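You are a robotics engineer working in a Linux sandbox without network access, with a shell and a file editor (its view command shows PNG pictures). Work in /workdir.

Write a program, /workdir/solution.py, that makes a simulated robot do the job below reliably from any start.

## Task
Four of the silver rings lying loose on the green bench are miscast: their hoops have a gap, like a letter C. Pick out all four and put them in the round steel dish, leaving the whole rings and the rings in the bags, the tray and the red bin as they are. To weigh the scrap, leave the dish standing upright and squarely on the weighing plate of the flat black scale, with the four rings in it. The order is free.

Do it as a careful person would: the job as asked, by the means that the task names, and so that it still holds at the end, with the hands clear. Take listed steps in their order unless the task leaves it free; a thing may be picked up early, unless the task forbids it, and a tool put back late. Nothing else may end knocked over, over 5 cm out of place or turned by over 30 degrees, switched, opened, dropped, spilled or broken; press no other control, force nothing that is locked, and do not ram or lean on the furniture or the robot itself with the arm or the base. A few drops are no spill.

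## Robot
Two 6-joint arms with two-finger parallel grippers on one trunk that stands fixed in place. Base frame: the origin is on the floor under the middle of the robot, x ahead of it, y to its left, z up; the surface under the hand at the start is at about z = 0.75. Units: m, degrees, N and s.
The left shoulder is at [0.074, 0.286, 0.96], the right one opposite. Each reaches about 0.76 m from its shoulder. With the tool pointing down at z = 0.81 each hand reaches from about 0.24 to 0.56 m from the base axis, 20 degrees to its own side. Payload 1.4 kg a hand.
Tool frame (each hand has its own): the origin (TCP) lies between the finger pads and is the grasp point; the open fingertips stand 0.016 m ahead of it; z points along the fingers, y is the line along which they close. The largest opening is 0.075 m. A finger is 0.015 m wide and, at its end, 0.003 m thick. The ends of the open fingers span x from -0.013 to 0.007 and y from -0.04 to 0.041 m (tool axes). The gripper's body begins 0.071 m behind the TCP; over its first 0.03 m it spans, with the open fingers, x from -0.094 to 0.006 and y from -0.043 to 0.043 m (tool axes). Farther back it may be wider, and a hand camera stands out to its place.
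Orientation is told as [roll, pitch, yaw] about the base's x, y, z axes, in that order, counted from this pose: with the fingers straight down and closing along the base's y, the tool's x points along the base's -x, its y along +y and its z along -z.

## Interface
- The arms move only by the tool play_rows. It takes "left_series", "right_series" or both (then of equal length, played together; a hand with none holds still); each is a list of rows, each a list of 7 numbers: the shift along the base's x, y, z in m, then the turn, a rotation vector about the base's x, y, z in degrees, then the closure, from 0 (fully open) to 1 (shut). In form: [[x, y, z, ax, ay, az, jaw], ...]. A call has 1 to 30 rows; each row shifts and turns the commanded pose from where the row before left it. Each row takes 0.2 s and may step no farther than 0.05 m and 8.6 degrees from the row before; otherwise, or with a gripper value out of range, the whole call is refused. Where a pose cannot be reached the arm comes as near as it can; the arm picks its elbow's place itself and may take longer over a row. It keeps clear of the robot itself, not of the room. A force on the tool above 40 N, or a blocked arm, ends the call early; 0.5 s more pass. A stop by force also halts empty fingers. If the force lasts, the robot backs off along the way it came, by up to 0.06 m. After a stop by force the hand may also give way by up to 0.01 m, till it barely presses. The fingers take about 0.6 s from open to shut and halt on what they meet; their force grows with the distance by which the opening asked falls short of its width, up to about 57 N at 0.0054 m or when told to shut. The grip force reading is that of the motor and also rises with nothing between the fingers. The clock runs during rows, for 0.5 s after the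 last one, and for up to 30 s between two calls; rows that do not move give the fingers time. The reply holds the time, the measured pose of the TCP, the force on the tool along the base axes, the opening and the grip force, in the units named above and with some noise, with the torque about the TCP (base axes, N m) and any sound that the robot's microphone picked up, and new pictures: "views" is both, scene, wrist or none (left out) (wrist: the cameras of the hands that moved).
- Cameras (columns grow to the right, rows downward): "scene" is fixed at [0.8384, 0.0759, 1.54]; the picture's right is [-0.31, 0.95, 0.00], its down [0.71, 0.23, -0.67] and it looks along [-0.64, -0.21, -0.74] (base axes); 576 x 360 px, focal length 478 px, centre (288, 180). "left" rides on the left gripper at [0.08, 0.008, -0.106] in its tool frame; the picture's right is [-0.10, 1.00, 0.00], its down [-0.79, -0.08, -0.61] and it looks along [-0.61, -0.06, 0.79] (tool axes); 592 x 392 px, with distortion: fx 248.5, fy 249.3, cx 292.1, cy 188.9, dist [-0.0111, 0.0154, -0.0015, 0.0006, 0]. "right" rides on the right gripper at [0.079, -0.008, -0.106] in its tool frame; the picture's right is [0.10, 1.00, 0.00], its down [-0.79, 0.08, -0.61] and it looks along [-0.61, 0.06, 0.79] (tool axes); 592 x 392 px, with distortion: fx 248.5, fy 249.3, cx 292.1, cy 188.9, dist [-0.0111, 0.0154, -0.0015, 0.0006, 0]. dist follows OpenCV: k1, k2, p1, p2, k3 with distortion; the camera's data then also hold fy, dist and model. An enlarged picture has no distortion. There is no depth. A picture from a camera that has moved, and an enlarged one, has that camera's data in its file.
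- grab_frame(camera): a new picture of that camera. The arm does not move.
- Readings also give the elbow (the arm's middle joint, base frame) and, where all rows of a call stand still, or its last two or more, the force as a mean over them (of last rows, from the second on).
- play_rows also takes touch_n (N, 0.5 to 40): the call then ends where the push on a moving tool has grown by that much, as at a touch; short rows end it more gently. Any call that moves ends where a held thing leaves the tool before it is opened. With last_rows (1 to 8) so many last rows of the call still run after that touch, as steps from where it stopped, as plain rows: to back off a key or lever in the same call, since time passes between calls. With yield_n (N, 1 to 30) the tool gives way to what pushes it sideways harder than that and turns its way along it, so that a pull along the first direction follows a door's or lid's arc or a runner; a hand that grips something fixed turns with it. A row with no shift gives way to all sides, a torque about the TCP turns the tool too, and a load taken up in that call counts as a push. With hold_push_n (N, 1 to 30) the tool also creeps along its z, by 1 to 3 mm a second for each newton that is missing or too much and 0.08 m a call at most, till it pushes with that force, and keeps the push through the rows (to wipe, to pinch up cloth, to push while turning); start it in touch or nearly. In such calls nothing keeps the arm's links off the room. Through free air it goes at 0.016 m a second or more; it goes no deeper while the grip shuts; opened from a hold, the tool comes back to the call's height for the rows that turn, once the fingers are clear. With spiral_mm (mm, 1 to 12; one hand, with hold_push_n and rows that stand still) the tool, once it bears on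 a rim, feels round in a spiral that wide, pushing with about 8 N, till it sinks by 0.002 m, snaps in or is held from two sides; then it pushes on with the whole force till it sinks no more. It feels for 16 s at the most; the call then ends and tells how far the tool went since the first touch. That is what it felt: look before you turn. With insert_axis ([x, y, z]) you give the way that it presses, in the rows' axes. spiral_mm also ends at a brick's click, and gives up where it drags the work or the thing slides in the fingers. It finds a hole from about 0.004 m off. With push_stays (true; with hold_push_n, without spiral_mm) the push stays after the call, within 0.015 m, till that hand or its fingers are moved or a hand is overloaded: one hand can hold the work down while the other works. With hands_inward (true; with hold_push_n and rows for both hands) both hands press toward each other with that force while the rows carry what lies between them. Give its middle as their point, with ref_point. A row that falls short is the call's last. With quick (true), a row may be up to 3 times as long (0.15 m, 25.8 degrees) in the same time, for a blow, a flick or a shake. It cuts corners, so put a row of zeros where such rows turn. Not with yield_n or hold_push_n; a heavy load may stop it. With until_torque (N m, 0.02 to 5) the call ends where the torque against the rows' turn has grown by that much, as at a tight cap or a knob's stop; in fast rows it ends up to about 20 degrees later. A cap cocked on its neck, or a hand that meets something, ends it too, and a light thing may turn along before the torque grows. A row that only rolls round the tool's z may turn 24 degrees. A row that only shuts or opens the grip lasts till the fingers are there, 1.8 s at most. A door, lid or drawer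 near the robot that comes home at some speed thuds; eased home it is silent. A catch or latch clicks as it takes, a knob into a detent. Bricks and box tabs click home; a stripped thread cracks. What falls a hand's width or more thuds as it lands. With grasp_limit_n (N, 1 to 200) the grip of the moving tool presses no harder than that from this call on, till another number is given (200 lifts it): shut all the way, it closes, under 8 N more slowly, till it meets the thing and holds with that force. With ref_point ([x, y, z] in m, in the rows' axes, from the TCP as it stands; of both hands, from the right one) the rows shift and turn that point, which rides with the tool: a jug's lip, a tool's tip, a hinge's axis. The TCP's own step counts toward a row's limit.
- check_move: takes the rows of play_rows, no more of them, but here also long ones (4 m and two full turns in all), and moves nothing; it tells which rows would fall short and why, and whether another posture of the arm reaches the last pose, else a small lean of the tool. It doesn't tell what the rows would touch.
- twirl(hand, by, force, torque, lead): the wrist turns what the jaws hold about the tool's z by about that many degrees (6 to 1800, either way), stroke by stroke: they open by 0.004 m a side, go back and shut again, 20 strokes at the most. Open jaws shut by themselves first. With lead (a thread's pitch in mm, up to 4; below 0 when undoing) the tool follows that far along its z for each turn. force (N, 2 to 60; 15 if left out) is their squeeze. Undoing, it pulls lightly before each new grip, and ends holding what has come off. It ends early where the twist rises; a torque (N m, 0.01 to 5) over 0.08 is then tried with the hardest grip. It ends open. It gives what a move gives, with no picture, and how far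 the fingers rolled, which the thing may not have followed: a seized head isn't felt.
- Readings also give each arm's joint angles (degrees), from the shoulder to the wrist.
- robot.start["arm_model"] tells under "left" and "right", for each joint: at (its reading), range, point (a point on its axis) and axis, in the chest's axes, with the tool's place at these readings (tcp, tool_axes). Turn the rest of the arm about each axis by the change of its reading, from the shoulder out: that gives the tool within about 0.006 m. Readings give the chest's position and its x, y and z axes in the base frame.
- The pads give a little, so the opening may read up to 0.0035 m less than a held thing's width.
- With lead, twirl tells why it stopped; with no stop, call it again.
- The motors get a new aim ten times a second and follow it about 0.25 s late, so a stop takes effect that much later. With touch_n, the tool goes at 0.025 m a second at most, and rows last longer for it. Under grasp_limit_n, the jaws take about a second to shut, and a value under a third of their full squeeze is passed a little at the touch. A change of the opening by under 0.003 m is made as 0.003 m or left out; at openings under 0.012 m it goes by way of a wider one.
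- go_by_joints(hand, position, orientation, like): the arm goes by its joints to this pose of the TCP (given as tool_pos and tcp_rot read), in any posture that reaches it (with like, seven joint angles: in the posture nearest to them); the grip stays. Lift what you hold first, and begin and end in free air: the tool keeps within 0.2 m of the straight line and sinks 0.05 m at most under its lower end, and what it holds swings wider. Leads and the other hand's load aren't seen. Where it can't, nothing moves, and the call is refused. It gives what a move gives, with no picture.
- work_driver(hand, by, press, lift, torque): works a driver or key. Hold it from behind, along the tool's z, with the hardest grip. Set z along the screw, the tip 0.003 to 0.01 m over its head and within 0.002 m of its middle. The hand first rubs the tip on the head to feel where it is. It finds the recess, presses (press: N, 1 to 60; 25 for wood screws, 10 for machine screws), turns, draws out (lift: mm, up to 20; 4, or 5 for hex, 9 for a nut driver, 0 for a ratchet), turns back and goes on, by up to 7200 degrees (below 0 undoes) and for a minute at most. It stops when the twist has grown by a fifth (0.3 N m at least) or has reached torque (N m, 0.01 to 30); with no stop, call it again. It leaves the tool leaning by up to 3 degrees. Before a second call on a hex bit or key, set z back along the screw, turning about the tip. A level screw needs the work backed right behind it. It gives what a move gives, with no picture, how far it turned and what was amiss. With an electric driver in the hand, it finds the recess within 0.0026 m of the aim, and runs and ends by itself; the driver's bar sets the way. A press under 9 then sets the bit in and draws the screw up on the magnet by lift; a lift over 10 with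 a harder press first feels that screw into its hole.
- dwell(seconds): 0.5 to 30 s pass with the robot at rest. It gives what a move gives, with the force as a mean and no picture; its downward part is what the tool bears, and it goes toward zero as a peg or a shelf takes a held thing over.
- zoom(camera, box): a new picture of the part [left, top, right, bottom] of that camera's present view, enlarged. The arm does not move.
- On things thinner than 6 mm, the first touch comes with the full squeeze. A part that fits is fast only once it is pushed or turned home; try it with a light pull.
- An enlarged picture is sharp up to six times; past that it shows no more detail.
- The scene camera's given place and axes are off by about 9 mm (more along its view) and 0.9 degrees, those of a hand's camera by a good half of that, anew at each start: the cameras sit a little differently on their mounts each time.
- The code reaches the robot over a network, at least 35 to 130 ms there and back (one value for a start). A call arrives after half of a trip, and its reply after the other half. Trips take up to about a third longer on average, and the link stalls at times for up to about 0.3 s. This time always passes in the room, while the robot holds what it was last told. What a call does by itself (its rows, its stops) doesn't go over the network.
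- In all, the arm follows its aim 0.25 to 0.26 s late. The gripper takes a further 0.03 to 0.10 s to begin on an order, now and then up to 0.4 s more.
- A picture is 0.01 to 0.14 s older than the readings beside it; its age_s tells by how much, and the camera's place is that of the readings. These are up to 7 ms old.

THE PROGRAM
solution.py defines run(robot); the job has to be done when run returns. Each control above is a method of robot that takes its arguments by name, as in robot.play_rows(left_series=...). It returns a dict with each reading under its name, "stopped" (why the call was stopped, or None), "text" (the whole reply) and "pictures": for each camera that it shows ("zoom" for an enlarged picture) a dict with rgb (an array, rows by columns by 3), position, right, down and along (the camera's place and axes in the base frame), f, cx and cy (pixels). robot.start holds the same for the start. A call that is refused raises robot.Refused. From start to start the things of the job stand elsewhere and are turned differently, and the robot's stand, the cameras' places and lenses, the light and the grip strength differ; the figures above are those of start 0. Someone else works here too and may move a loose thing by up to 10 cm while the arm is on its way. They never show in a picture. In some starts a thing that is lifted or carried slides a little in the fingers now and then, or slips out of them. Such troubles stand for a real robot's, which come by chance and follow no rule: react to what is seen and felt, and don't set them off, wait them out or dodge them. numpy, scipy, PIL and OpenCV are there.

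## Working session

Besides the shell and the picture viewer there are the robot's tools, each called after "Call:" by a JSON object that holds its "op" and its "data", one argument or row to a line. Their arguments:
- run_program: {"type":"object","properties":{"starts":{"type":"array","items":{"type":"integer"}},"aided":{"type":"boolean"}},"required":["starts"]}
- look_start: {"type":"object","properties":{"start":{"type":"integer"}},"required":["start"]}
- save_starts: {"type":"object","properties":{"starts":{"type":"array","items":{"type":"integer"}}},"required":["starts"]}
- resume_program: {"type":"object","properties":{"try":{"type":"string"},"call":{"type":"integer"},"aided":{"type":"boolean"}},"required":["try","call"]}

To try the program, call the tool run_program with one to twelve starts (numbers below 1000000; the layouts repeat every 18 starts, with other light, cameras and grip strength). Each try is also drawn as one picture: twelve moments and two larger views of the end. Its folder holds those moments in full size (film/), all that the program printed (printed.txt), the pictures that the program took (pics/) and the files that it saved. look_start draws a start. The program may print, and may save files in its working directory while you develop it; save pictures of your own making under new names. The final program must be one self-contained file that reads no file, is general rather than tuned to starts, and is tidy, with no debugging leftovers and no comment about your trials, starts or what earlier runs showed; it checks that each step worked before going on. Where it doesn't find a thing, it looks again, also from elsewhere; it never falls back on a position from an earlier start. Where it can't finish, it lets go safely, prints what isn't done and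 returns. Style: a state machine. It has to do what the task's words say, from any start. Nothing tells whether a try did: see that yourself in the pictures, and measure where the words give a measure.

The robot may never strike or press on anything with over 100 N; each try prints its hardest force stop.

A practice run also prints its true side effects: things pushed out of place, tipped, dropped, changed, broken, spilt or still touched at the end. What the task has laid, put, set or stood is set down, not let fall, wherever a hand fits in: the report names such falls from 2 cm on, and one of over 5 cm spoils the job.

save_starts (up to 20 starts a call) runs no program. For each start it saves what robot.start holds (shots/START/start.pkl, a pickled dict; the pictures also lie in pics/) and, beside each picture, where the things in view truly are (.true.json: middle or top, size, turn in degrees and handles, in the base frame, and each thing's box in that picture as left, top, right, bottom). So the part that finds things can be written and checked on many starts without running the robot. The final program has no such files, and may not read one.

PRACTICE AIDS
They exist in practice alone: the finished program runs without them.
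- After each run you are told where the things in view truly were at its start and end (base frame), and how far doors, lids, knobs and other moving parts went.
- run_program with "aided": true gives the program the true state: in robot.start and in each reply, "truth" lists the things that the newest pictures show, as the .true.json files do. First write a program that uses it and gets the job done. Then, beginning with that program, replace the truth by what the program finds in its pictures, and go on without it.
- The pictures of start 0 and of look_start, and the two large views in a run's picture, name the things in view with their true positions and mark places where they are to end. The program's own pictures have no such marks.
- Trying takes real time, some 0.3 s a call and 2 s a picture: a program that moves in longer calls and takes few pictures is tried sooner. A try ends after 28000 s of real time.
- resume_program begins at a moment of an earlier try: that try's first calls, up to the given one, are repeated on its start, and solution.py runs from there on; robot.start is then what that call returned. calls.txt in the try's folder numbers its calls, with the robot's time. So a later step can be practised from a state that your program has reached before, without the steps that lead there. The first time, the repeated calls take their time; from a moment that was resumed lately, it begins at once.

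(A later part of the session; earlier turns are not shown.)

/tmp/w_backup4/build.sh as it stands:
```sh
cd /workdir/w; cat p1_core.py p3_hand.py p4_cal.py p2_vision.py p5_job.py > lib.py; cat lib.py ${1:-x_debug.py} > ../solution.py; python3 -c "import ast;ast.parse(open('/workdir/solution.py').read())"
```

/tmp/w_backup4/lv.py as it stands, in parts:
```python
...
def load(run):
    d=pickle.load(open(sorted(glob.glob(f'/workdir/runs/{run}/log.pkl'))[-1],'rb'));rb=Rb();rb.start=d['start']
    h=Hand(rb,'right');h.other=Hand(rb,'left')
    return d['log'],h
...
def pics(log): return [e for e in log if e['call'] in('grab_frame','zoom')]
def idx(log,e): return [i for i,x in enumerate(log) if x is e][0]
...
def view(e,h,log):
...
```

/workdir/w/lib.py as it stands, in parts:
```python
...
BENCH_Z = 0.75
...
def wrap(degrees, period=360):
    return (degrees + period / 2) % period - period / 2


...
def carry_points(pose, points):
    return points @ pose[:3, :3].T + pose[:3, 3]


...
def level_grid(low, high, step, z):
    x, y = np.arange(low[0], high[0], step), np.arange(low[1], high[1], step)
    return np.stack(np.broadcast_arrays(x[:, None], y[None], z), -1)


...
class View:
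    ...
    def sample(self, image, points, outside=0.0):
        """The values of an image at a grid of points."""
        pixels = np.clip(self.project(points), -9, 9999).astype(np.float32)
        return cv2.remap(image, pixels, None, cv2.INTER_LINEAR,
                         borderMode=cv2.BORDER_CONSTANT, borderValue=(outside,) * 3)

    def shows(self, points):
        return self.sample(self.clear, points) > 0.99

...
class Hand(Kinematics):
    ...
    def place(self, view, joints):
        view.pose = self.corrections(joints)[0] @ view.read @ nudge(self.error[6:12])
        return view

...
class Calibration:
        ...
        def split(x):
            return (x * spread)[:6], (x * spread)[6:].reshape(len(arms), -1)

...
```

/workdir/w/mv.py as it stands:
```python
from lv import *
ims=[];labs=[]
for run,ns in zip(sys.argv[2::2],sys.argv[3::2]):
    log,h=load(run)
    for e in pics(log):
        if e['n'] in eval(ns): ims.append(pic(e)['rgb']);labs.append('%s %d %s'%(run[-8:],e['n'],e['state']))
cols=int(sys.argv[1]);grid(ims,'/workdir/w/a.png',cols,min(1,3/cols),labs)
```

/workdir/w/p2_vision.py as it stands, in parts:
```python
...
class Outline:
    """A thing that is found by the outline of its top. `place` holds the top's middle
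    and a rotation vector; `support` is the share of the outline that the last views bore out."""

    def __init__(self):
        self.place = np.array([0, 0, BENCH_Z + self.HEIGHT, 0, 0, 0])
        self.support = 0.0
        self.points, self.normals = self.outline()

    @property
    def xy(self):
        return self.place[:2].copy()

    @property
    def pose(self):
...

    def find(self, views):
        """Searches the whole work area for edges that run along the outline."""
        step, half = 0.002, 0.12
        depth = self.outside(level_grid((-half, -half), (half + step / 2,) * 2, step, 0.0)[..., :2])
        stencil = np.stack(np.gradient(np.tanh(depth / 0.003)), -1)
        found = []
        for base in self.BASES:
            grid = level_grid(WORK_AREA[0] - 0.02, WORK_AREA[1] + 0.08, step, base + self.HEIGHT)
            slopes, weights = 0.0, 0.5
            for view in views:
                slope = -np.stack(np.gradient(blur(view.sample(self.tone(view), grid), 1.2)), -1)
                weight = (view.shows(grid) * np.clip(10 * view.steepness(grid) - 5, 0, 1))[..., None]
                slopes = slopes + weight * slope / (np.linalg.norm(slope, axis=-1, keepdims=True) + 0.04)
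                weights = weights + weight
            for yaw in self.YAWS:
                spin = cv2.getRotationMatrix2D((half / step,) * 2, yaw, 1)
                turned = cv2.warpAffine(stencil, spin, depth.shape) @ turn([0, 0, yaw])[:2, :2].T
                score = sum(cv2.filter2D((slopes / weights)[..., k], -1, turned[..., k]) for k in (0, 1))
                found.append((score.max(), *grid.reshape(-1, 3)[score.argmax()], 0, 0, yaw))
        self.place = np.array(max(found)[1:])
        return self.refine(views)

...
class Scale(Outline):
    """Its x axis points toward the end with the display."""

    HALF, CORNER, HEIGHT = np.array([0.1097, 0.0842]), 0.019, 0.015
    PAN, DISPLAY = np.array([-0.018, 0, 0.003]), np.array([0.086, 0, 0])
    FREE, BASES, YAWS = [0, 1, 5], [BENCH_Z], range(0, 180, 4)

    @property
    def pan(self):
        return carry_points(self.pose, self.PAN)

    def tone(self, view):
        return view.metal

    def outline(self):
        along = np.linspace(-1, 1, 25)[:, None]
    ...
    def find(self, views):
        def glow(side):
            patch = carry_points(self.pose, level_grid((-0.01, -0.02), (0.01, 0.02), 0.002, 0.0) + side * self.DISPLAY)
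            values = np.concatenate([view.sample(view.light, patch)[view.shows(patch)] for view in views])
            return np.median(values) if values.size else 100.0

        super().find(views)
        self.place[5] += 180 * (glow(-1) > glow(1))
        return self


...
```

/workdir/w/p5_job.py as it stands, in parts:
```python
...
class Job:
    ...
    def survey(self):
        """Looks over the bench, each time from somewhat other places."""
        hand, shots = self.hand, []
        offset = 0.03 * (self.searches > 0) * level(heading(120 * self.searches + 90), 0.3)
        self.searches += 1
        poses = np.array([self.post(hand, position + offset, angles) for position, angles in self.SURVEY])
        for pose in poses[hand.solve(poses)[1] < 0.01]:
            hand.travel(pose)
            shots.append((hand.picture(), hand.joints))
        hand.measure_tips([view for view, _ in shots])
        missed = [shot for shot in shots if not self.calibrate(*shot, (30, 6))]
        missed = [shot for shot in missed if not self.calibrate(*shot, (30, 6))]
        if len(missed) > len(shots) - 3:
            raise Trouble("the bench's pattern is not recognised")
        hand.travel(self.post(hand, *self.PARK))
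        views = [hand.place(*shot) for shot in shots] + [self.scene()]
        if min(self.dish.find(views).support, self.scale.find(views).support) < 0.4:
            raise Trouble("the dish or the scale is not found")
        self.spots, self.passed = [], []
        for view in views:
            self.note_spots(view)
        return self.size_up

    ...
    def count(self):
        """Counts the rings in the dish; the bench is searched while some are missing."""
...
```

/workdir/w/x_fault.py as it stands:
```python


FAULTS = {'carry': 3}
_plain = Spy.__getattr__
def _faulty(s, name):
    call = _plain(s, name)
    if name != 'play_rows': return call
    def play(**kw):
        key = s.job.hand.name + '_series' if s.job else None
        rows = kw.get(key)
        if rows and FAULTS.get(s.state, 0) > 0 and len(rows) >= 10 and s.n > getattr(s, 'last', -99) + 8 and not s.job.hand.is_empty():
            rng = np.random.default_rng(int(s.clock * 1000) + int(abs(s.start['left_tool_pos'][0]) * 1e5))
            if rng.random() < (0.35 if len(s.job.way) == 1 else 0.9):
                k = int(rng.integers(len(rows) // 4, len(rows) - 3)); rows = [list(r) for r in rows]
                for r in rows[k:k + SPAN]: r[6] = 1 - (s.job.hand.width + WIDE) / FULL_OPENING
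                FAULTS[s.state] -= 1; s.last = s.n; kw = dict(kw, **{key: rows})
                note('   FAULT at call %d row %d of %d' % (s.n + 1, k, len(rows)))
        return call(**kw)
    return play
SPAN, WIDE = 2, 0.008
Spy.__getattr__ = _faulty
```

Call:
{"op": "run_program", "data": {
  "starts": [200,201,202,204]
}}

```text
start 200: the program ran to its end; ended at 125 s after 54 calls; force stops 0; side effects: ring miscast is still touched; picture: runs/015_start200/film.png
truly, at the start (base frame, m): miscast open ring middle [0.365, -0.176, 0.754], turned -20.0 degrees; steel weighing dish middle [0.528, -0.175, 0.771], turned -94.0 degrees; miscast open ring middle [0.379, 0.001, 0.754], turned 177.0 degrees; miscast open ring middle [0.41, -0.089, 0.754], turned -177.0 degrees; miscast open ring middle [0.263, 0.124, 0.754], turned -44.0 degrees; bench scale pan top [0.462, 0.13, 0.768], turned 90.0 degrees; slim ring middle [0.39, -0.249, 0.752], turned 90.0 degrees; bench scale middle [0.48, 0.13, 0.759], turned 90.0 degrees; small signet ring middle [0.568, -0.383, 0.755], turned -38.0 degrees; slim ring middle [0.556, -0.411, 0.752], turned 112.0 degrees; small signet ring middle [0.598, -0.365, 0.753], turned 124.0 degrees; small signet ring middle [0.597, -0.373, 0.762], turned -27.0 degrees; small signet ring middle [0.593, -0.391, 0.756], turned -161.0 degrees; small signet ring middle [0.584, -0.407, 0.763], turned -82.0 degrees; small signet ring middle [0.583, -0.412, 0.76], turned -111.0 degrees; small signet ring middle [0.608, -0.373, 0.756], turned 107.0 degrees
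truly, at the end (base frame, m): miscast open ring middle [0.365, -0.176, 0.754], turned -20.0 degrees; steel weighing dish middle [0.463, 0.132, 0.789], turned -61.0 degrees; miscast open ring middle [0.379, 0.001, 0.754], turned 177.0 degrees; miscast open ring middle [0.41, -0.089, 0.754], turned -177.0 degrees; miscast open ring middle [0.265, 0.124, 0.754], turned -40.0 degrees; bench scale pan top [0.462, 0.13, 0.768], turned 90.0 degrees; bench scale middle [0.48, 0.13, 0.759], turned 90.0 degrees; bench scale tare button middle [0.566, 0.185, 0.769], slid to -0.0 (shut 0.0, open 0.002); inspection lamp cord middle [0.35, 0.545, 0.754]; faceted band ring middle [0.549, 0.309, 0.757], turned -83.0 degrees; faceted band ring middle [0.557, 0.302, 0.756], turned -31.0 degrees; faceted band ring middle [0.571, 0.297, 0.767], turned -58.0 degrees; faceted band ring middle [0.573, 0.305, 0.767], turned 132.0 degrees; faceted band ring middle [0.555, 0.34, 0.753], turned -109.0 degrees; ring sizing stick middle [0.49, 0.53, 0.851], turned 90.0 degrees; faceted band ring middle [0.557, 0.34, 0.759], turned -65.0 degrees
truly, parts that move: bench scale tare button slides from 0 (shut) to 2 (open) mm: -0 at the start, -0 to -0 on the way, -0 at the end
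^^^^^^^^^^^^^
  File "solution.py", line 347, in play
    self.send(rows + [np.zeros(6)] * rest)
    ~~~~~~~~~^^^^^^^^^^^^^^^^^^^^^^^^^^^^^
  File "solution.py", line 326, in send
    reply = self.robot.play_rows(**{self.name + "_series": series}, **options)
  File "solution.py", line 1218, in play
    if rows and FAULTS.get(s.state, 0) > 0 and len(rows) >= 10 and s.n > getattr(s, 'last', -99) + 8 and not s.job.hand.is_empty():
                                                                         ~~~~~~~~~~~~~~~~~~~~~~~~^~~
TypeError: unsupported operand type(s) for +: 'function' and 'int'

map sur siz gri shi set siz cou ins app pin CAR | 54 calls 124 s

start 201: the program ran to its end; ended at 132 s after 56 calls; force stops 0; side effects: ring miscast is still touched; picture: runs/015_start201/film.png
truly, at the start (base frame, m): miscast open ring middle [0.316, -0.164, 0.754], turned 126.0 degrees; steel weighing dish middle [0.469, -0.205, 0.771], turned 150.0 degrees; miscast open ring middle [0.216, -0.045, 0.754], turned 92.0 degrees; miscast open ring middle [0.286, 0.108, 0.754], turned -84.0 degrees; miscast open ring middle [0.198, 0.006, 0.754], turned 108.0 degrees; bench scale pan top [0.412, 0.13, 0.768], turned 90.0 degrees; bench scale middle [0.43, 0.13, 0.759], turned 90.0 degrees; slim ring middle [0.34, -0.249, 0.752], turned 90.0 degrees; bench scale tare button middle [0.516, 0.185, 0.769], slid to -0.0 (shut 0.0, open 0.002); faceted band ring middle [0.514, 0.261, 0.759], turned -20.0 degrees; faceted band ring middle [0.499, 0.309, 0.757], turned -83.0 degrees; small signet ring middle [0.586, 0.076, 0.753], turned -45.0 degrees; faceted band ring middle [0.521, 0.297, 0.767], turned -58.0 degrees; faceted band ring middle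 [0.507, 0.302, 0.756], turned -31.0 degrees; faceted band ring middle [0.523, 0.291, 0.763], turned 12.0 degrees; faceted band ring middle [0.532, 0.28, 0.759], turned -42.0 degrees
truly, at the end (base frame, m): miscast open ring middle [0.316, -0.164, 0.754], turned 126.0 degrees; steel weighing dish middle [0.412, 0.129, 0.789], turned -172.0 degrees; miscast open ring middle [0.216, -0.045, 0.754], turned 92.0 degrees; miscast open ring middle [0.286, 0.108, 0.754], turned -84.0 degrees; miscast open ring middle [0.198, 0.006, 0.754], turned 108.0 degrees; bench scale pan top [0.412, 0.13, 0.768], turned 90.0 degrees; bench scale middle [0.43, 0.13, 0.759], turned 90.0 degrees; slim ring middle [0.34, -0.249, 0.752], turned 90.0 degrees; inspection lamp cord middle [0.3, 0.545, 0.754]; ring sizing stick middle [0.44, 0.53, 0.851], turned 90.0 degrees; faceted band ring middle [0.499, 0.309, 0.757], turned -83.0 degrees; faceted band ring middle [0.508, 0.357, 0.761], turned 4.0 degrees; faceted band ring middle [0.501, 0.371, 0.753], turned 24.0 degrees; faceted band ring middle [0.507, 0.34, 0.759], turned -65.0 degrees; faceted band ring middle [0.505, 0.34, 0.753], turned -109.0 degrees; faceted band ring middle [0.507, 0.302, 0.756], turned -31.0 degrees
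truly, parts that move: bench scale tare button slides from 0 (shut) to 2 (open) mm: -0 at the start, -0 to -0 on the way, -0 at the end
^^^^^^^^^^^^^
  File "solution.py", line 347, in play
    self.send(rows + [np.zeros(6)] * rest)
    ~~~~~~~~~^^^^^^^^^^^^^^^^^^^^^^^^^^^^^
  File "solution.py", line 326, in send
    reply = self.robot.play_rows(**{self.name + "_series": series}, **options)
  File "solution.py", line 1218, in play
    if rows and FAULTS.get(s.state, 0) > 0 and len(rows) >= 10 and s.n > getattr(s, 'last', -99) + 8 and not s.job.hand.is_empty():
                                                                         ~~~~~~~~~~~~~~~~~~~~~~~~^~~
TypeError: unsupported operand type(s) for +: 'function' and 'int'

map sur siz gri shi set siz cou ins app pin CAR | 56 calls 132 s

start 202: the program ran to its end; ended at 130 s after 51 calls; force stops 0; side effects: ring miscast is still touched; picture: runs/015_start202/film.png
truly, at the start (base frame, m): miscast open ring middle [0.321, -0.037, 0.754], turned 151.0 degrees; steel weighing dish middle [0.465, -0.114, 0.771], turned -160.0 degrees; miscast open ring middle [0.254, -0.217, 0.754], turned 153.0 degrees; miscast open ring middle [0.307, -0.104, 0.754], turned -180.0 degrees; miscast open ring middle [0.205, 0.139, 0.754], turned 129.0 degrees; bench scale pan top [0.412, 0.08, 0.768], turned 90.0 degrees; slim ring middle [0.34, -0.299, 0.752], turned 90.0 degrees; bench scale middle [0.43, 0.08, 0.759], turned 90.0 degrees; bench scale tare button middle [0.516, 0.135, 0.769], slid to -0.0 (shut 0.0, open 0.002); faceted band ring middle [0.514, 0.211, 0.759], turned -20.0 degrees; faceted band ring middle [0.498, 0.259, 0.757], turned -83.0 degrees; faceted band ring middle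 [0.507, 0.252, 0.756], turned -31.0 degrees; faceted band ring middle [0.521, 0.247, 0.767], turned -58.0 degrees; faceted band ring middle [0.523, 0.241, 0.763], turned 12.0 degrees; faceted band ring middle [0.532, 0.23, 0.759], turned -42.0 degrees; faceted band ring middle [0.523, 0.255, 0.767], turned 132.0 degrees
truly, at the end (base frame, m): miscast open ring middle [0.321, -0.037, 0.754], turned 151.0 degrees; steel weighing dish middle [0.413, 0.079, 0.789], turned -138.0 degrees; miscast open ring middle [0.254, -0.217, 0.754], turned 153.0 degrees; miscast open ring middle [0.307, -0.104, 0.754], turned -180.0 degrees; miscast open ring middle [0.204, 0.14, 0.755], turned 122.0 degrees; bench scale pan top [0.412, 0.08, 0.768], turned 90.0 degrees; bench scale middle [0.43, 0.08, 0.759], turned 90.0 degrees; inspection lamp plug middle [0.187, 0.52, 0.812], turned 90.0 degrees; inspection lamp cord middle [0.3, 0.496, 0.754]; ring sizing stick middle [0.44, 0.48, 0.851], turned 90.0 degrees; bench scale tare button middle [0.516, 0.135, 0.769], slid to -0.0 (shut 0.0, open 0.002); faceted band ring middle [0.498, 0.259, 0.757], turned -83.0 degrees; faceted band ring middle [0.514, 0.211, 0.759], turned -20.0 degrees; faceted band ring middle [0.507, 0.252, 0.756], turned -31.0 degrees; faceted band ring middle [0.521, 0.247, 0.767], turned -58.0 degrees; faceted band ring middle [0.523, 0.241, 0.763], turned 12.0 degrees
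truly, parts that move: bench scale tare button slides from 0 (shut) to 2 (open) mm: -0 at the start, -0 to -0 on the way, -0 at the end; upper lamp arm turns from -35 (shut) to 25 (open) degrees: -0 at the start, -0 to -0 on the way, -0 at the end; lower lamp arm turns from -25 (shut) to 15 (open) degrees: -0 at the start, -0 to -0 on the way, -0 at the end
^^^^^^^^^^^^^
  File "solution.py", line 347, in play
    self.send(rows + [np.zeros(6)] * rest)
    ~~~~~~~~~^^^^^^^^^^^^^^^^^^^^^^^^^^^^^
  File "solution.py", line 326, in send
    reply = self.robot.play_rows(**{self.name + "_series": series}, **options)
  File "solution.py", line 1218, in play
    if rows and FAULTS.get(s.state, 0) > 0 and len(rows) >= 10 and s.n > getattr(s, 'last', -99) + 8 and not s.job.hand.is_empty():
                                                                         ~~~~~~~~~~~~~~~~~~~~~~~~^~~
TypeError: unsupported operand type(s) for +: 'function' and 'int'

map sur siz gri shi set siz cou ins app pin CAR | 51 calls 130 s

start 204: the program ran to its end; ended at 140 s after 58 calls; force stops 0; side effects: ring miscast is still touched; picture: runs/015_start204/film.png
truly, at the start (base frame, m): miscast open ring middle [0.309, -0.054, 0.754], turned -111.0 degrees; steel weighing dish middle [0.459, -0.175, 0.771], turned -74.0 degrees; miscast open ring middle [0.271, -0.18, 0.754], turned 4.0 degrees; miscast open ring middle [0.268, 0.094, 0.754], turned 9.0 degrees; miscast open ring middle [0.266, 0.023, 0.754], turned 119.0 degrees; bench scale pan top [0.412, 0.13, 0.768], turned 90.0 degrees; slim ring middle [0.34, -0.249, 0.752], turned 90.0 degrees; bench scale middle [0.43, 0.13, 0.759], turned 90.0 degrees; bench scale tare button middle [0.516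, 0.185, 0.769], slid to -0.0 (shut 0.0, open 0.002); faceted band ring middle [0.514, 0.261, 0.759], turned -20.0 degrees; small signet ring middle [0.586, 0.076, 0.753], turned -45.0 degrees; small signet ring middle [0.518, -0.383, 0.755], turned -38.0 degrees; slim ring middle [0.536, -0.369, 0.756], turned -109.0 degrees; small signet ring middle [0.616, -0.087, 0.753], turned 46.0 degrees; small signet ring middle [0.548, -0.365, 0.753], turned 124.0 degrees; faceted band ring middle [0.498, 0.309, 0.757], turned -83.0 degrees
truly, at the end (base frame, m): miscast open ring middle [0.309, -0.054, 0.754], turned -111.0 degrees; steel weighing dish middle [0.409, 0.129, 0.789], turned -39.0 degrees; miscast open ring middle [0.271, -0.18, 0.754], turned 4.0 degrees; miscast open ring middle [0.268, 0.094, 0.754], turned 9.0 degrees; miscast open ring middle [0.265, 0.023, 0.754], turned 120.0 degrees; bench scale pan top [0.412, 0.13, 0.768], turned 90.0 degrees; bench scale middle [0.43, 0.13, 0.759], turned 90.0 degrees; slim ring middle [0.34, -0.249, 0.752], turned 90.0 degrees; bench scale tare button middle [0.516, 0.185, 0.769], slid to -0.0 (shut 0.0, open 0.002); inspection lamp cord middle [0.3, 0.546, 0.754]; small signet ring middle [0.586, 0.076, 0.753], turned -45.0 degrees; ring sizing stick middle [0.44, 0.53, 0.851], turned 90.0 degrees; small signet ring middle [0.601, 0.099, 0.753], turned -69.0 degrees; faceted band ring middle [0.498, 0.309, 0.757], turned -83.0 degrees; faceted band ring middle [0.508, 0.358, 0.761], turned 4.0 degrees; faceted band ring middle [0.501, 0.371, 0.753], turned 24.0 degrees
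truly, parts that move: bench scale tare button slides from 0 (shut) to 2 (open) mm: -0 at the start, -0 to -0 on the way, -0 at the end
^^^^^^^^^^^^^
  File "solution.py", line 347, in play
    self.send(rows + [np.zeros(6)] * rest)
    ~~~~~~~~~^^^^^^^^^^^^^^^^^^^^^^^^^^^^^
  File "solution.py", line 326, in send
    reply = self.robot.play_rows(**{self.name + "_series": series}, **options)
  File "solution.py", line 1218, in play
    if rows and FAULTS.get(s.state, 0) > 0 and len(rows) >= 10 and s.n > getattr(s, 'last', -99) + 8 and not s.job.hand.is_empty():
                                                                         ~~~~~~~~~~~~~~~~~~~~~~~~^~~
TypeError: unsupported operand type(s) for +: 'function' and 'int'

map sur siz gri shi set siz cou ins app pin CAR | 58 calls 140 s
```

```bash
cd /workdir/w; sed -i "s/getattr(s, 'last', -99)/s.__dict__.get('last', -99)/" x_fault.py; cat x_debug.py x_fault.py > /tmp/tail_fault.py; sh build.sh /tmp/tail_fault.py
```

```text
(no output)
```

Call:
{"op": "run_program", "data": {
  "starts": [200,201,202]
}}

```text
start 200: the program ran to its end; ended at 1139 s after 470 calls; force stops 0; side effects: ring miscast was dropped, not set down; miscast open ring was let fall 7 cm into its place; picture: runs/016_start200/film.png
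truly, at the start (base frame, m): miscast open ring middle [0.365, -0.176, 0.754], turned -20.0 degrees; steel weighing dish middle [0.528, -0.175, 0.771], turned -94.0 degrees; miscast open ring middle [0.379, 0.001, 0.754], turned 177.0 degrees; miscast open ring middle [0.41, -0.089, 0.754], turned -177.0 degrees; miscast open ring middle [0.263, 0.124, 0.754], turned -44.0 degrees; bench scale pan top [0.462, 0.13, 0.768], turned 90.0 degrees; slim ring middle [0.39, -0.249, 0.752], turned 90.0 degrees; bench scale middle [0.48, 0.13, 0.759], turned 90.0 degrees; small signet ring middle [0.568, -0.383, 0.755], turned -38.0 degrees; slim ring middle [0.556, -0.411, 0.752], turned 112.0 degrees; small signet ring middle [0.598, -0.365, 0.753], turned 124.0 degrees; small signet ring middle [0.597, -0.373, 0.762], turned -27.0 degrees; small signet ring middle [0.593, -0.391, 0.756], turned -161.0 degrees; small signet ring middle [0.584, -0.407, 0.763], turned -82.0 degrees; small signet ring middle [0.583, -0.412, 0.76], turned -111.0 degrees; small signet ring middle [0.608, -0.373, 0.756], turned 107.0 degrees
truly, at the end (base frame, m): miscast open ring middle [0.446, 0.104, 0.786], turned 50.0 degrees; steel weighing dish middle [0.459, 0.129, 0.789], turned -61.0 degrees; miscast open ring middle [0.435, 0.148, 0.786], turned 172.0 degrees; miscast open ring middle [0.485, 0.118, 0.786], turned -133.0 degrees; miscast open ring middle [0.309, 0.144, 0.758], turned -12.0 degrees; bench scale pan top [0.462, 0.13, 0.768], turned 90.0 degrees; slim ring middle [0.39, -0.249, 0.752], turned 90.0 degrees; inspection lamp cord middle [0.35, 0.545, 0.754]; ring sizing stick middle [0.49, 0.53, 0.851], turned 90.0 degrees; faceted band ring middle [0.549, 0.309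, 0.757], turned -83.0 degrees; faceted band ring middle [0.551, 0.371, 0.753], turned 24.0 degrees; faceted band ring middle [0.558, 0.357, 0.761], turned 4.0 degrees; faceted band ring middle [0.557, 0.34, 0.759], turned -65.0 degrees; faceted band ring middle [0.555, 0.34, 0.753], turned -109.0 degrees; slim ring middle [0.556, -0.411, 0.752], turned 112.0 degrees; faceted band ring middle [0.557, 0.302, 0.756], turned -31.0 degrees
truly, parts that move: bench scale tare button slides from 0 (shut) to 2 (open) mm: -0 at the start, -0 to -0 on the way, -0 at the end; upper lamp arm turns from -35 (shut) to 25 (open) degrees: -0 at the start, -0 to -0 on the way, -0 at the end; lower lamp arm turns from -25 (shut) to 15 (open) degrees: -0 at the start, -0 to -0 on the way, -0 at the end
carry: nothing is in the fingers
carry: nothing is in the fingers
carry: nothing is in the fingers
Not done: only 3 of the 4 miscast rings are seen in the dish.
map sur siz gri shi set siz gri shi set siz cou ins ins app pin CAR rec sur siz cou ins ins app pin CAR rec sur siz cou ins ins app pin CAR rec sur siz cou ins R R ins R ins ins ins ins ins ins ins siz cou sur siz cou ins ins ins ins ins ins ins ins ins siz cou sur siz cou ins ins ins ins ins ins ins ins ins ins ins ins siz cou sur siz cou ins ins ins ins ins ins ins ins ins ins ins ins ins siz cou ins ins siz cou fin | 470 calls 1138 s

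start 201: the program ran to its end; ended at 729 s after 272 calls; force stops 0; side effects: none; picture: runs/016_start201/film.png
truly, at the start (base frame, m): miscast open ring middle [0.316, -0.164, 0.754], turned 126.0 degrees; steel weighing dish middle [0.469, -0.205, 0.771], turned 150.0 degrees; miscast open ring middle [0.216, -0.045, 0.754], turned 92.0 degrees; miscast open ring middle [0.286, 0.108, 0.754], turned -84.0 degrees; miscast open ring middle [0.198, 0.006, 0.754], turned 108.0 degrees; bench scale pan top [0.412, 0.13, 0.768], turned 90.0 degrees; bench scale middle [0.43, 0.13, 0.759], turned 90.0 degrees; slim ring middle [0.34, -0.249, 0.752], turned 90.0 degrees; bench scale tare button middle [0.516, 0.185, 0.769], slid to -0.0 (shut 0.0, open 0.002); faceted band ring middle [0.514, 0.261, 0.759], turned -20.0 degrees; faceted band ring middle [0.499, 0.309, 0.757], turned -83.0 degrees; small signet ring middle [0.586, 0.076, 0.753], turned -45.0 degrees; faceted band ring middle [0.521, 0.297, 0.767], turned -58.0 degrees; faceted band ring middle [0.507, 0.302, 0.756], turned -31.0 degrees; faceted band ring middle [0.523, 0.291, 0.763], turned 12.0 degrees; faceted band ring middle [0.532, 0.28, 0.759], turned -42.0 degrees
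truly, at the end (base frame, m): miscast open ring middle [0.46, 0.16, 0.786], turned -131.0 degrees; steel weighing dish middle [0.445, 0.132, 0.789], turned -172.0 degrees; miscast open ring middle [0.415, 0.143, 0.786], turned 47.0 degrees; miscast open ring middle [0.47, 0.117, 0.786], turned -45.0 degrees; miscast open ring middle [0.436, 0.107, 0.786], turned 111.0 degrees; bench scale pan top [0.412, 0.13, 0.768], turned 90.0 degrees; slim ring middle [0.34, -0.249, 0.752], turned 90.0 degrees; inspection lamp cord middle [0.3, 0.545, 0.754]; ring sizing stick middle [0.44, 0.53, 0.851], turned 90.0 degrees; faceted band ring middle [0.499, 0.309, 0.757], turned -83.0 degrees; faceted band ring middle [0.508, 0.357, 0.761], turned 4.0 degrees; faceted band ring middle [0.501, 0.371, 0.753], turned 24.0 degrees; faceted band ring middle [0.507, 0.34, 0.759], turned -65.0 degrees; faceted band ring middle [0.505, 0.34, 0.753], turned -109.0 degrees; faceted band ring middle [0.507, 0.302, 0.756], turned -31.0 degrees; faceted band ring middle [0.515, 0.381, 0.759], turned -39.0 degrees
truly, parts that move: bench scale tare button slides from 0 (shut) to 2 (open) mm: -0 at the start, -0 to -0 on the way, -0 at the end
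carry: nothing is in the fingers
carry: nothing is in the fingers
carry: nothing is in the fingers
map sur siz gri shi set siz cou ins app pin CAR rec sur siz cou ins app pin CAR rec sur siz gri shi set siz cou ins app pin CAR rec sur siz cou R R R R siz cou fin | 272 calls 729 s

start 202: the program ran to its end; ended at 773 s after 292 calls; force stops 0; side effects: none; picture: runs/016_start202/film.png
truly, at the start (base frame, m): miscast open ring middle [0.321, -0.037, 0.754], turned 151.0 degrees; steel weighing dish middle [0.465, -0.114, 0.771], turned -160.0 degrees; miscast open ring middle [0.254, -0.217, 0.754], turned 153.0 degrees; miscast open ring middle [0.307, -0.104, 0.754], turned -180.0 degrees; miscast open ring middle [0.205, 0.139, 0.754], turned 129.0 degrees; bench scale pan top [0.412, 0.08, 0.768], turned 90.0 degrees; slim ring middle [0.34, -0.299, 0.752], turned 90.0 degrees; bench scale middle [0.43, 0.08, 0.759], turned 90.0 degrees; bench scale tare button middle [0.516, 0.135, 0.769], slid to -0.0 (shut 0.0, open 0.002); faceted band ring middle [0.514, 0.211, 0.759], turned -20.0 degrees; faceted band ring middle [0.498, 0.259, 0.757], turned -83.0 degrees; faceted band ring middle [0.507, 0.252, 0.756], turned -31.0 degrees; faceted band ring middle [0.521, 0.247, 0.767], turned -58.0 degrees; faceted band ring middle [0.523, 0.241, 0.763], turned 12.0 degrees; faceted band ring middle [0.532, 0.23, 0.759], turned -42.0 degrees; faceted band ring middle [0.523, 0.255, 0.767], turned 132.0 degrees
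truly, at the end (base frame, m): miscast open ring middle [0.45, 0.054, 0.786], turned -87.0 degrees; steel weighing dish middle [0.452, 0.081, 0.789], turned -148.0 degrees; miscast open ring middle [0.473, 0.066, 0.786], turned -45.0 degrees; miscast open ring middle [0.454, 0.101, 0.786], turned 135.0 degrees; miscast open ring middle [0.427, 0.071, 0.79], turned -97.0 degrees; bench scale pan top [0.412, 0.08, 0.768], turned 90.0 degrees; inspection lamp plug middle [0.187, 0.52, 0.812], turned 90.0 degrees; slim ring middle [0.34, -0.299, 0.752], turned 90.0 degrees; inspection lamp cord middle [0.3, 0.496, 0.754]; ring sizing stick middle [0.44, 0.48, 0.851], turned 90.0 degrees; faceted band ring middle [0.501, 0.321, 0.753], turned 24.0 degrees; faceted band ring middle [0.508, 0.308, 0.761], turned 4.0 degrees; faceted band ring middle [0.507, 0.29, 0.759], turned -65.0 degrees; faceted band ring middle [0.515, 0.331, 0.759], turned -39.0 degrees; faceted band ring middle [0.504, 0.29, 0.753], turned -109.0 degrees; faceted band ring middle [0.498, 0.259, 0.757], turned -83.0 degrees
truly, parts that move: bench scale tare button slides from 0 (shut) to 2 (open) mm: -0 at the start, -0 to -0 on the way, -0 at the end; upper lamp arm turns from -35 (shut) to 25 (open) degrees: -0 at the start, -0 to -0 on the way, -0 at the end; lower lamp arm turns from -25 (shut) to 15 (open) degrees: -0 at the start, -0 to -0 on the way, -0 at the end
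carry: nothing is in the fingers
carry: nothing is in the fingers
carry: nothing is in the fingers
map sur siz gri shi set siz gri shi set siz cou ins app pin CAR rec sur siz gri shi set siz cou ins app pin CAR rec sur siz cou ins app pin CAR rec sur siz cou R R R siz cou ins ins ins ins ins ins ins ins ins ins ins siz cou fin | 292 calls 773 s
```

```bash
cd /workdir/runs; for s in 201 202; do grep "survey\|size_up\|FAULT\|count" 016_start$s/notes.txt | cut -c1-230; echo; done; grep -v "pinch\|carry \|lay" 016_start200/notes.txt | cut -c1-250 | head -50
```

```text
18 54s survey dish [ 481.  -200.8  792.     0.     0.     0. ] 1.00 scale [441.1 139. ] 0.5 1.00 spots [[204, 13], [224, -39], [284, 115], [325, -158], [453, 227], [523, 270], [351, -245], [599, 82], [616, 106]] mount [-0.3 -5.1  
21 72s size_up off [  60.6 -338.6  -18. ] dish 1.00 scale 0.65
39 116s size_up off [-0.7  0.5  0. ] dish 0.83 scale 0.50
42 121s count dish [419.2 137.  810. ] 0.86 scores [15]
   FAULT at call 57 row 7 of 30
74 215s survey dish [421.6 135.9 810.    0.    0.    0. ] 1.00 scale [440.3 136.2] 0.6 0.88 spots [[224, -42], [230, 20], [286, 110], [350, -239], [326, -164], [598, 78]] mount [-1.5 -5.1  6. ]
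77 232s size_up off [-0.8  0.6  0. ] dish 0.80 scale 0.51
80 235s count dish [420.7 135.9 810. ] 0.86 scores [11]
   FAULT at call 92 row 7 of 15
108 323s survey dish [421.9 135.8 810.    0.    0.    0. ] 1.00 scale [440.5 135.8] -179.4 0.93 spots [[225, -41], [231, 21], [286, 110], [325, -162], [350, -250], [524, 268], [599, 79], [616, 103], [631, 27]] mount [-1.4 -4.9  5.
111 341s size_up off [-35.6   0.5   0. ] dish 1.00 scale 0.52
128 375s size_up off [-3.2  2.9  0. ] dish 0.89 scale 0.49
131 380s count dish [454.3 138.5 810. ] 0.89 scores [14]
   FAULT at call 148 row 7 of 30
166 481s survey dish [454.8 137.6 810.    0.    0.    0. ] 1.00 scale [441.2 134.9] -179.5 0.83 spots [[231, 19], [295, 110], [304, -19], [325, -161], [351, -247], [598, 79], [615, 103]] mount [-0.2 -4.1  4.7]
169 498s size_up off [-3.2  2.9  0. ] dish 0.96 scale 0.50
172 502s count dish [454.3 137.6 810. ] 0.88 scores [15]
267 717s size_up off [-3.1  1.9  0. ] dish 0.86 scale 0.52
270 720s count dish [455.4 135.5 810. ] 0.72 scores [87 79 78 77 27]

18 55s survey dish [ 458.3 -109.7  792.     0.     0.     0. ] 1.00 scale [423.3  85.1] -0.2 1.00 spots [[249, -214], [313, -33], [196, 143], [301, -98], [504, 215], [334, -296], [579, 25], [596, 57]] mount [ 2.3  2.7 -3.6]
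21 71s size_up off [  54.4 -193.7  -18. ] dish 1.00 scale 0.67
37 114s size_up off [ 4.5 -2.4  0. ] dish 1.00 scale 0.54
52 145s size_up off [ 0.6 -1.4  0. ] dish 0.87 scale 0.54
55 154s count dish [403.6  79.8 810. ] 0.81 scores [11]
   FAULT at call 70 row 4 of 17
86 244s survey dish [405.1  78.  810.    0.    0.    0. ] 1.00 scale [422.9  80.1] -179.8 1.00 spots [[230, 81], [246, -220], [303, -96], [313, -38], [504, 211], [332, -301], [576, 23], [599, 54]] mount [-0.6  2.8 -9.4]
89 259s size_up off [-34.6  -2.1   0. ] dish 1.00 scale 0.56
105 295s size_up off [3.9 1.8 0. ] dish 0.86 scale 0.53
108 300s count dish [444.   81.6 810. ] 0.88 scores [19]
   FAULT at call 125 row 11 of 17
142 393s survey dish [444.7  81.3 810.    0.    0.    0. ] 1.00 scale [423.6  79.7] -179.9 1.00 spots [[245, -229], [300, -107], [314, -40], [578, 18], [506, 210], [534, 7], [598, 46], [336, -302]] mount [  0.7   3.6 -10.1]
145 409s size_up off [3.8 1.9 0. ] dish 0.88 scale 0.53
148 413s count dish [445.4  81.1 810. ] 0.84 scores [62 22]
   FAULT at call 164 row 12 of 30
183 512s survey dish [445.7  80.8 810.    0.    0.    0. ] 1.00 scale [424.2  79.2] -180.0 1.00 spots [[288, -210], [331, -302], [301, -105], [315, -38], [572, 21], [597, 46], [675, 107]] mount [  1.    4.1 -10.5]
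186 528s size_up off [3.9 1.8 0. ] dish 0.87 scale 0.54
189 532s count dish [445.5  81.2 810. ] 0.84 scores [62 22]
258 703s size_up off [3.8 2.  0. ] dish 0.87 scale 0.53
261 706s count dish [445.5  81.2 810. ] 0.87 scores [85 83 81 60 36]
287 760s size_up off [3.6 1.8 0. ] dish 0.91 scale 0.53
290 763s count dish [445.4  80.9 810. ] 0.87 scores [85 83 81 60 38]

3 7s map_bench 
18 53s survey dish [ 522.4 -172.8  792.     0.     0.     0. ] 1.00 scale [474.6 135.9] 0.1 0.96 spots [[159, -98], [255, 129], [379, -236], [373, 6], [405, -84], [357, -174], [634, 78], [662, -83], [675, 12], [677, -138], [678, -45]] mount [-2.5  2.
21 72s size_up off [  66.9 -308.4  -18. ] dish 1.00 scale 0.65
32 93s grip_dish w 5.1 dish [ 526.6 -174.1  792. ] 0.57 lean 17
36 108s shift_dish 
40 117s set_down 
42 120s size_up off [4.1 2.  0. ] dish 0.91 scale 0.50
53 141s grip_dish w 5.1 dish [462.7 136.5 810. ] 0.56 lean 17
56 147s shift_dish 
60 157s set_down 
62 160s size_up off [-3.3 -0.8  0. ] dish 0.80 scale 0.50
65 165s count dish [452.5 133.7 810. ] 0.83 scores [14]
69 175s inspect [162.7 -97.9] y-1 r1.7 f0.23 [15 66  0 -7] False
73 184s inspect [254.8 127.9] y315 r8.3 f0.41 [ 39  97 -11  95] True
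78 203s approach [254.5 128.2] y315 r8.3 f0.48 [ 42  94  -7 102] True
   FAULT at call 86 row 19 of 30
89 240s recover 
104 278s survey dish [454.3 131.2 810.    0.    0.    0. ] 0.99 scale [475.7 133. ] -0.0 0.93 spots [[312, 153], [383, -243], [374, 3], [405, -87], [358, -177], [661, -85], [677, -141], [712, -205], [718, 57]] mount [-1.7  2.4  4.9]
107 295s size_up off [-3.5 -0.8  0. ] dish 0.82 scale 0.52
110 301s count dish [453.2 131.5 810. ] 0.82 scores [0]
113 308s inspect [301.3 147. ] y202 r7.8 f0.17 [37  8 83 83] False
116 316s inspect [ 359.2 -175.5] y341 r9.3 f0.40 [43 92 -4 89] True
120 331s approach [ 358. -175.] y341 r9.3 f0.47 [42 94 -5 97] True
   FAULT at call 126 row 9 of 14
129 360s recover 
144 402s survey dish [453.7 130.8 810.    0.    0.    0. ] 0.99 scale [475.1 132.8] -0.1 0.92 spots [[310, 153], [372, 1], [406, -87], [560, 264], [383, -249], [631, 75], [649, 99], [377, -146], [661, -85], [677, 10], [672, -138], [677, -48], [712, -
147 417s size_up off [-3.4 -0.9  0. ] dish 0.83 scale 0.52
150 420s count dish [453.2 131.5 810. ] 0.80 scores [0]
154 433s inspect [302.8 145.7] y68 r6.8 f0.22 [38 81 92 86] False
157 438s inspect [374.8   1.8] y177 r9.3 f0.41 [41 96  1 82] True
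161 450s approach [374.7   2. ] y177 r9.3 f0.43 [41 92 -8 89] True
   FAULT at call 168 row 6 of 26
170 474s recover 
186 517s survey dish [454.5 130.1 810.    0.    0.    0. ] 1.00 scale [475.9 131.8] 0.0 0.95 spots [[312, 152], [375, -146], [381, 14], [407, -78], [384, -248], [632, 74], [650, 98], [661, -86], [676, -141]] mount [-1.3  2.7  3.6]
189 533s size_up off [-3.3 -0.9  0. ] dish 0.82 scale 0.53
192 536s count dish [453.8 131.7 810. ] 0.81 scores [0]
195 542s inspect [302.6 148.8] y222 r8.4 f0.12 [32  7  0 86] False
199 554s inspect [ 374.  -145.8] y303 r9.4 f0.40 [40 93  0 93] True
203 564s approach [ 375.8 -144.7] y303 r9.4 f0.47 [43 91 -1 96] True
221 603s inspect [382.4  13.9] y178 r9.3 f0.41 [42 91  7 86] True
225 615s approach [382.6  12.2] y178 r9.3 f0.36 [37 90  8 77] True
244 652s inspect [ 384.1 -251.1] y332 r8.4 f0.38 [ 40  79 113  94] False
247 656s inspect [406.1 -88.3] y183 r10.9 f0.43 [39 97  1 91] True
251 663s approach [406.2 -88.6] y183 r10.9 f0.44 [40 96 -1 98] True
273 706s inspect [421.1 211.9] y270 r8.5 f0.11 [41 90 82 84] False
277 712s inspect [631.6  75.3] y287 r11.6 f0.30 [35 41 91 93] False
277 712s inspect [631.6  75.3] y287 r11.6 f0.30 [35 41 91 93] False
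283 729s inspect [658.9 -90.5] y154 r10.8 f0.28 [30  4 29 96] False
288 736s inspect [ 680.1 -145.6] y14 r10.5 f0.31 [32 72 92 95] False
288 736s inspect [ 680.1 -145.6] y14 r10.5 f0.31 [32 72 92 95] False
```

```bash
cd /workdir/w; python3 - <<'EOF'
def sub(f,a,b,n=1):
    s=open(f).read();assert s.count(a)==n,(f,a,s.count(a));open(f,'w').write(s.replace(a,b))
sub('p2_vision.py','''    def find(self, views):
        def glow(side):''','''    def find(self, views):
        """Which end has the display is told once, by its glow, before the dish can hide the other end."""
        def glow(side):''')
sub('p2_vision.py','''        super().find(views)
        self.place[5] += 180 * (glow(-1) > glow(1))
        return self
''','''        if super().find(views).support >= self.FOUND:
            if self.facing is None:
                self.facing = self.place[5] + 180 * (glow(-1) > glow(1))
            self.place[5] = self.facing + wrap(self.place[5] - self.facing, 180)
        return self
''')
sub('p2_vision.py','''[0, 1, 5], [BENCH_Z], range(0, 180, 4)
''','''[0, 1, 5], [BENCH_Z], range(0, 180, 4)
    facing = None
''')
sub('p2_vision.py','''bore out."""

''','''bore out."""

    FOUND = 0.4

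''')
sub('p5_job.py','.support) < 0.4:','.support) < Outline.FOUND:')
EOF
sh build.sh; cat > t42.py <<'EOF'
from lv import *
import glob
for run in sorted(glob.glob('/workdir/runs/01[0346]*/log.pkl')):
    run=run.split('/')[3];log,h=load(run)
    s=[x for x in log if x['call']=='state' and x['state']=='survey'][0]
    V=[view(e,h,log) for e in pics(log) if e['state']=='survey' and idx(log,e)<idx(log,s)]
    c=Scale();c.place=s['scale']
    def glow(side):
        patch = carry_points(c.pose, level_grid((-0.01, -0.02), (0.01, 0.02), 0.002, 0.0) + side * c.DISPLAY)
        return np.median(np.concatenate([v.sample(v.light, patch)[v.shows(patch)] for v in V]))
    print('%s %.0f/%.0f'%(run[9:],glow(1),glow(-1)),end='  ')
EOF
python3 t42.py; python3 mv.py 3 016_start200 '[112,113,154,195]' 016_start202 '[148,261]'
```

```text
100 188/76  101 226/80  102 191/72  103 187/58  104 195/75  105 170/111  106 175/53  107 183/65  108 186/170  109 238/76  101 226/80  113 174/64  115 181/61  118 198/84  126 175/56  127 187/65  131 180/62  133 195/114  149 168/53  151 203/67  200 186/155  201 190/60  202 205/175  
```

View /workdir/w/a.png

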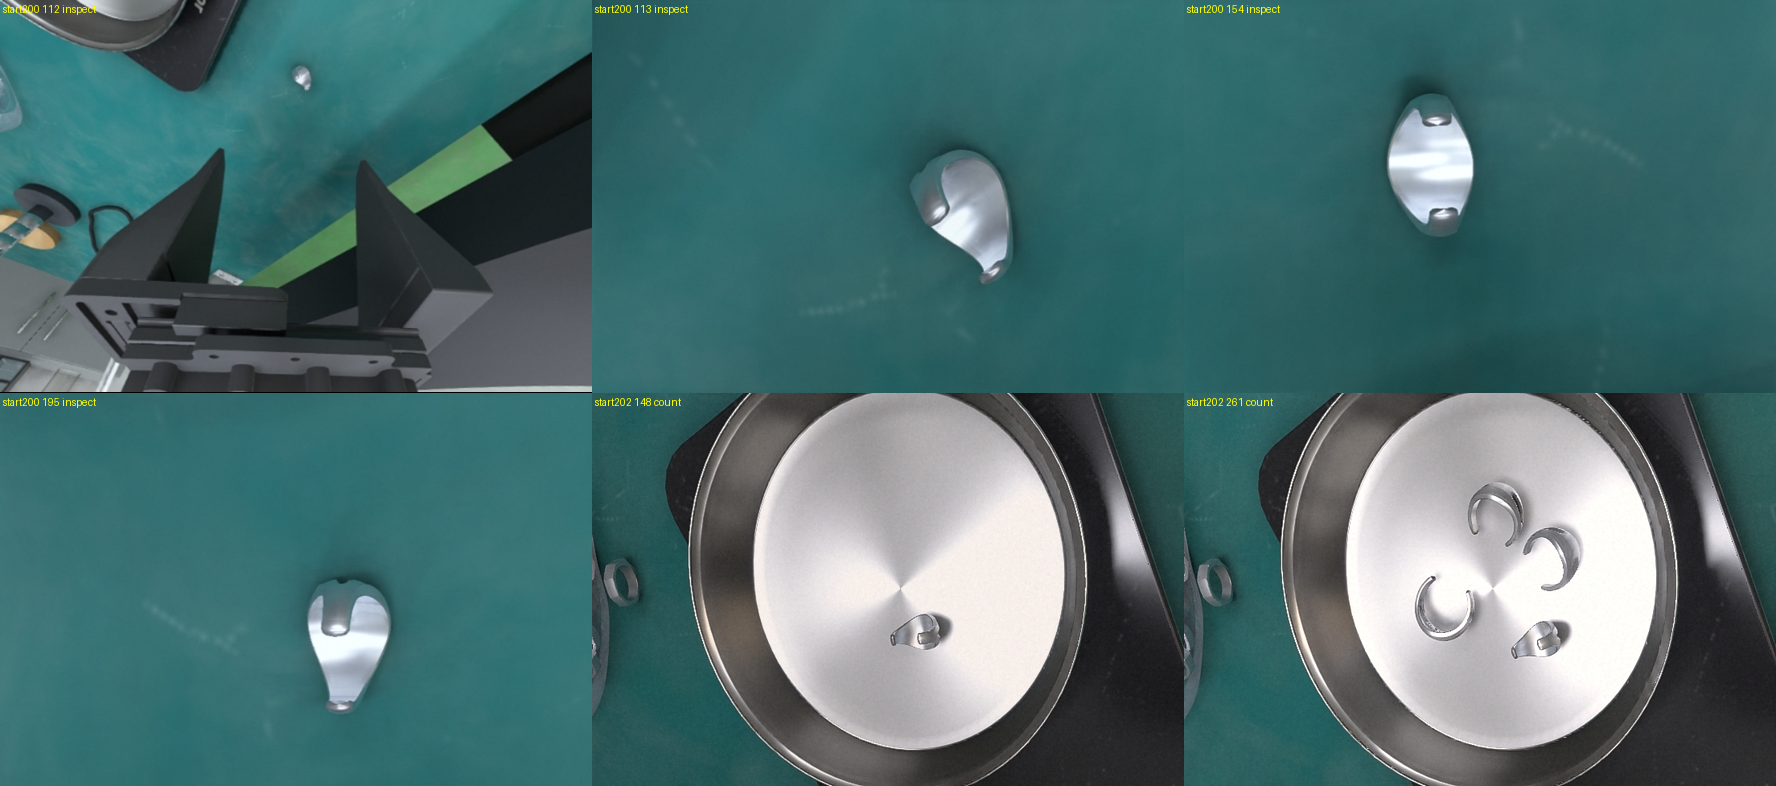

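```bash
cd /workdir/w; cat > t43.py <<'EOF'
from lv import *
from PIL import Image
rows=[]
for run in ('010_start108','016_start200','016_start202','014_start133'):
    log,h=load(run)
    s=[x for x in log if x['call']=='state' and x['state']=='survey'][0]
    V=[view(e,h,log) for e in pics(log) if e['state']=='survey' and idx(log,e)<idx(log,s)]
    c=Scale();c.place=s['scale'];g=carry_points(c.pose,level_grid((-0.125,-0.1),(0.125,0.1),0.001,0.0))
    rows.append(np.concatenate([v.sample(v.rgb,g)*(0.4+0.6*v.shows(g)[...,None]) for v in V],1))
Image.fromarray(np.concatenate(rows).astype(np.uint8)).save('a.png')
EOF
python3 t43.py
```

```text
(no output)
```

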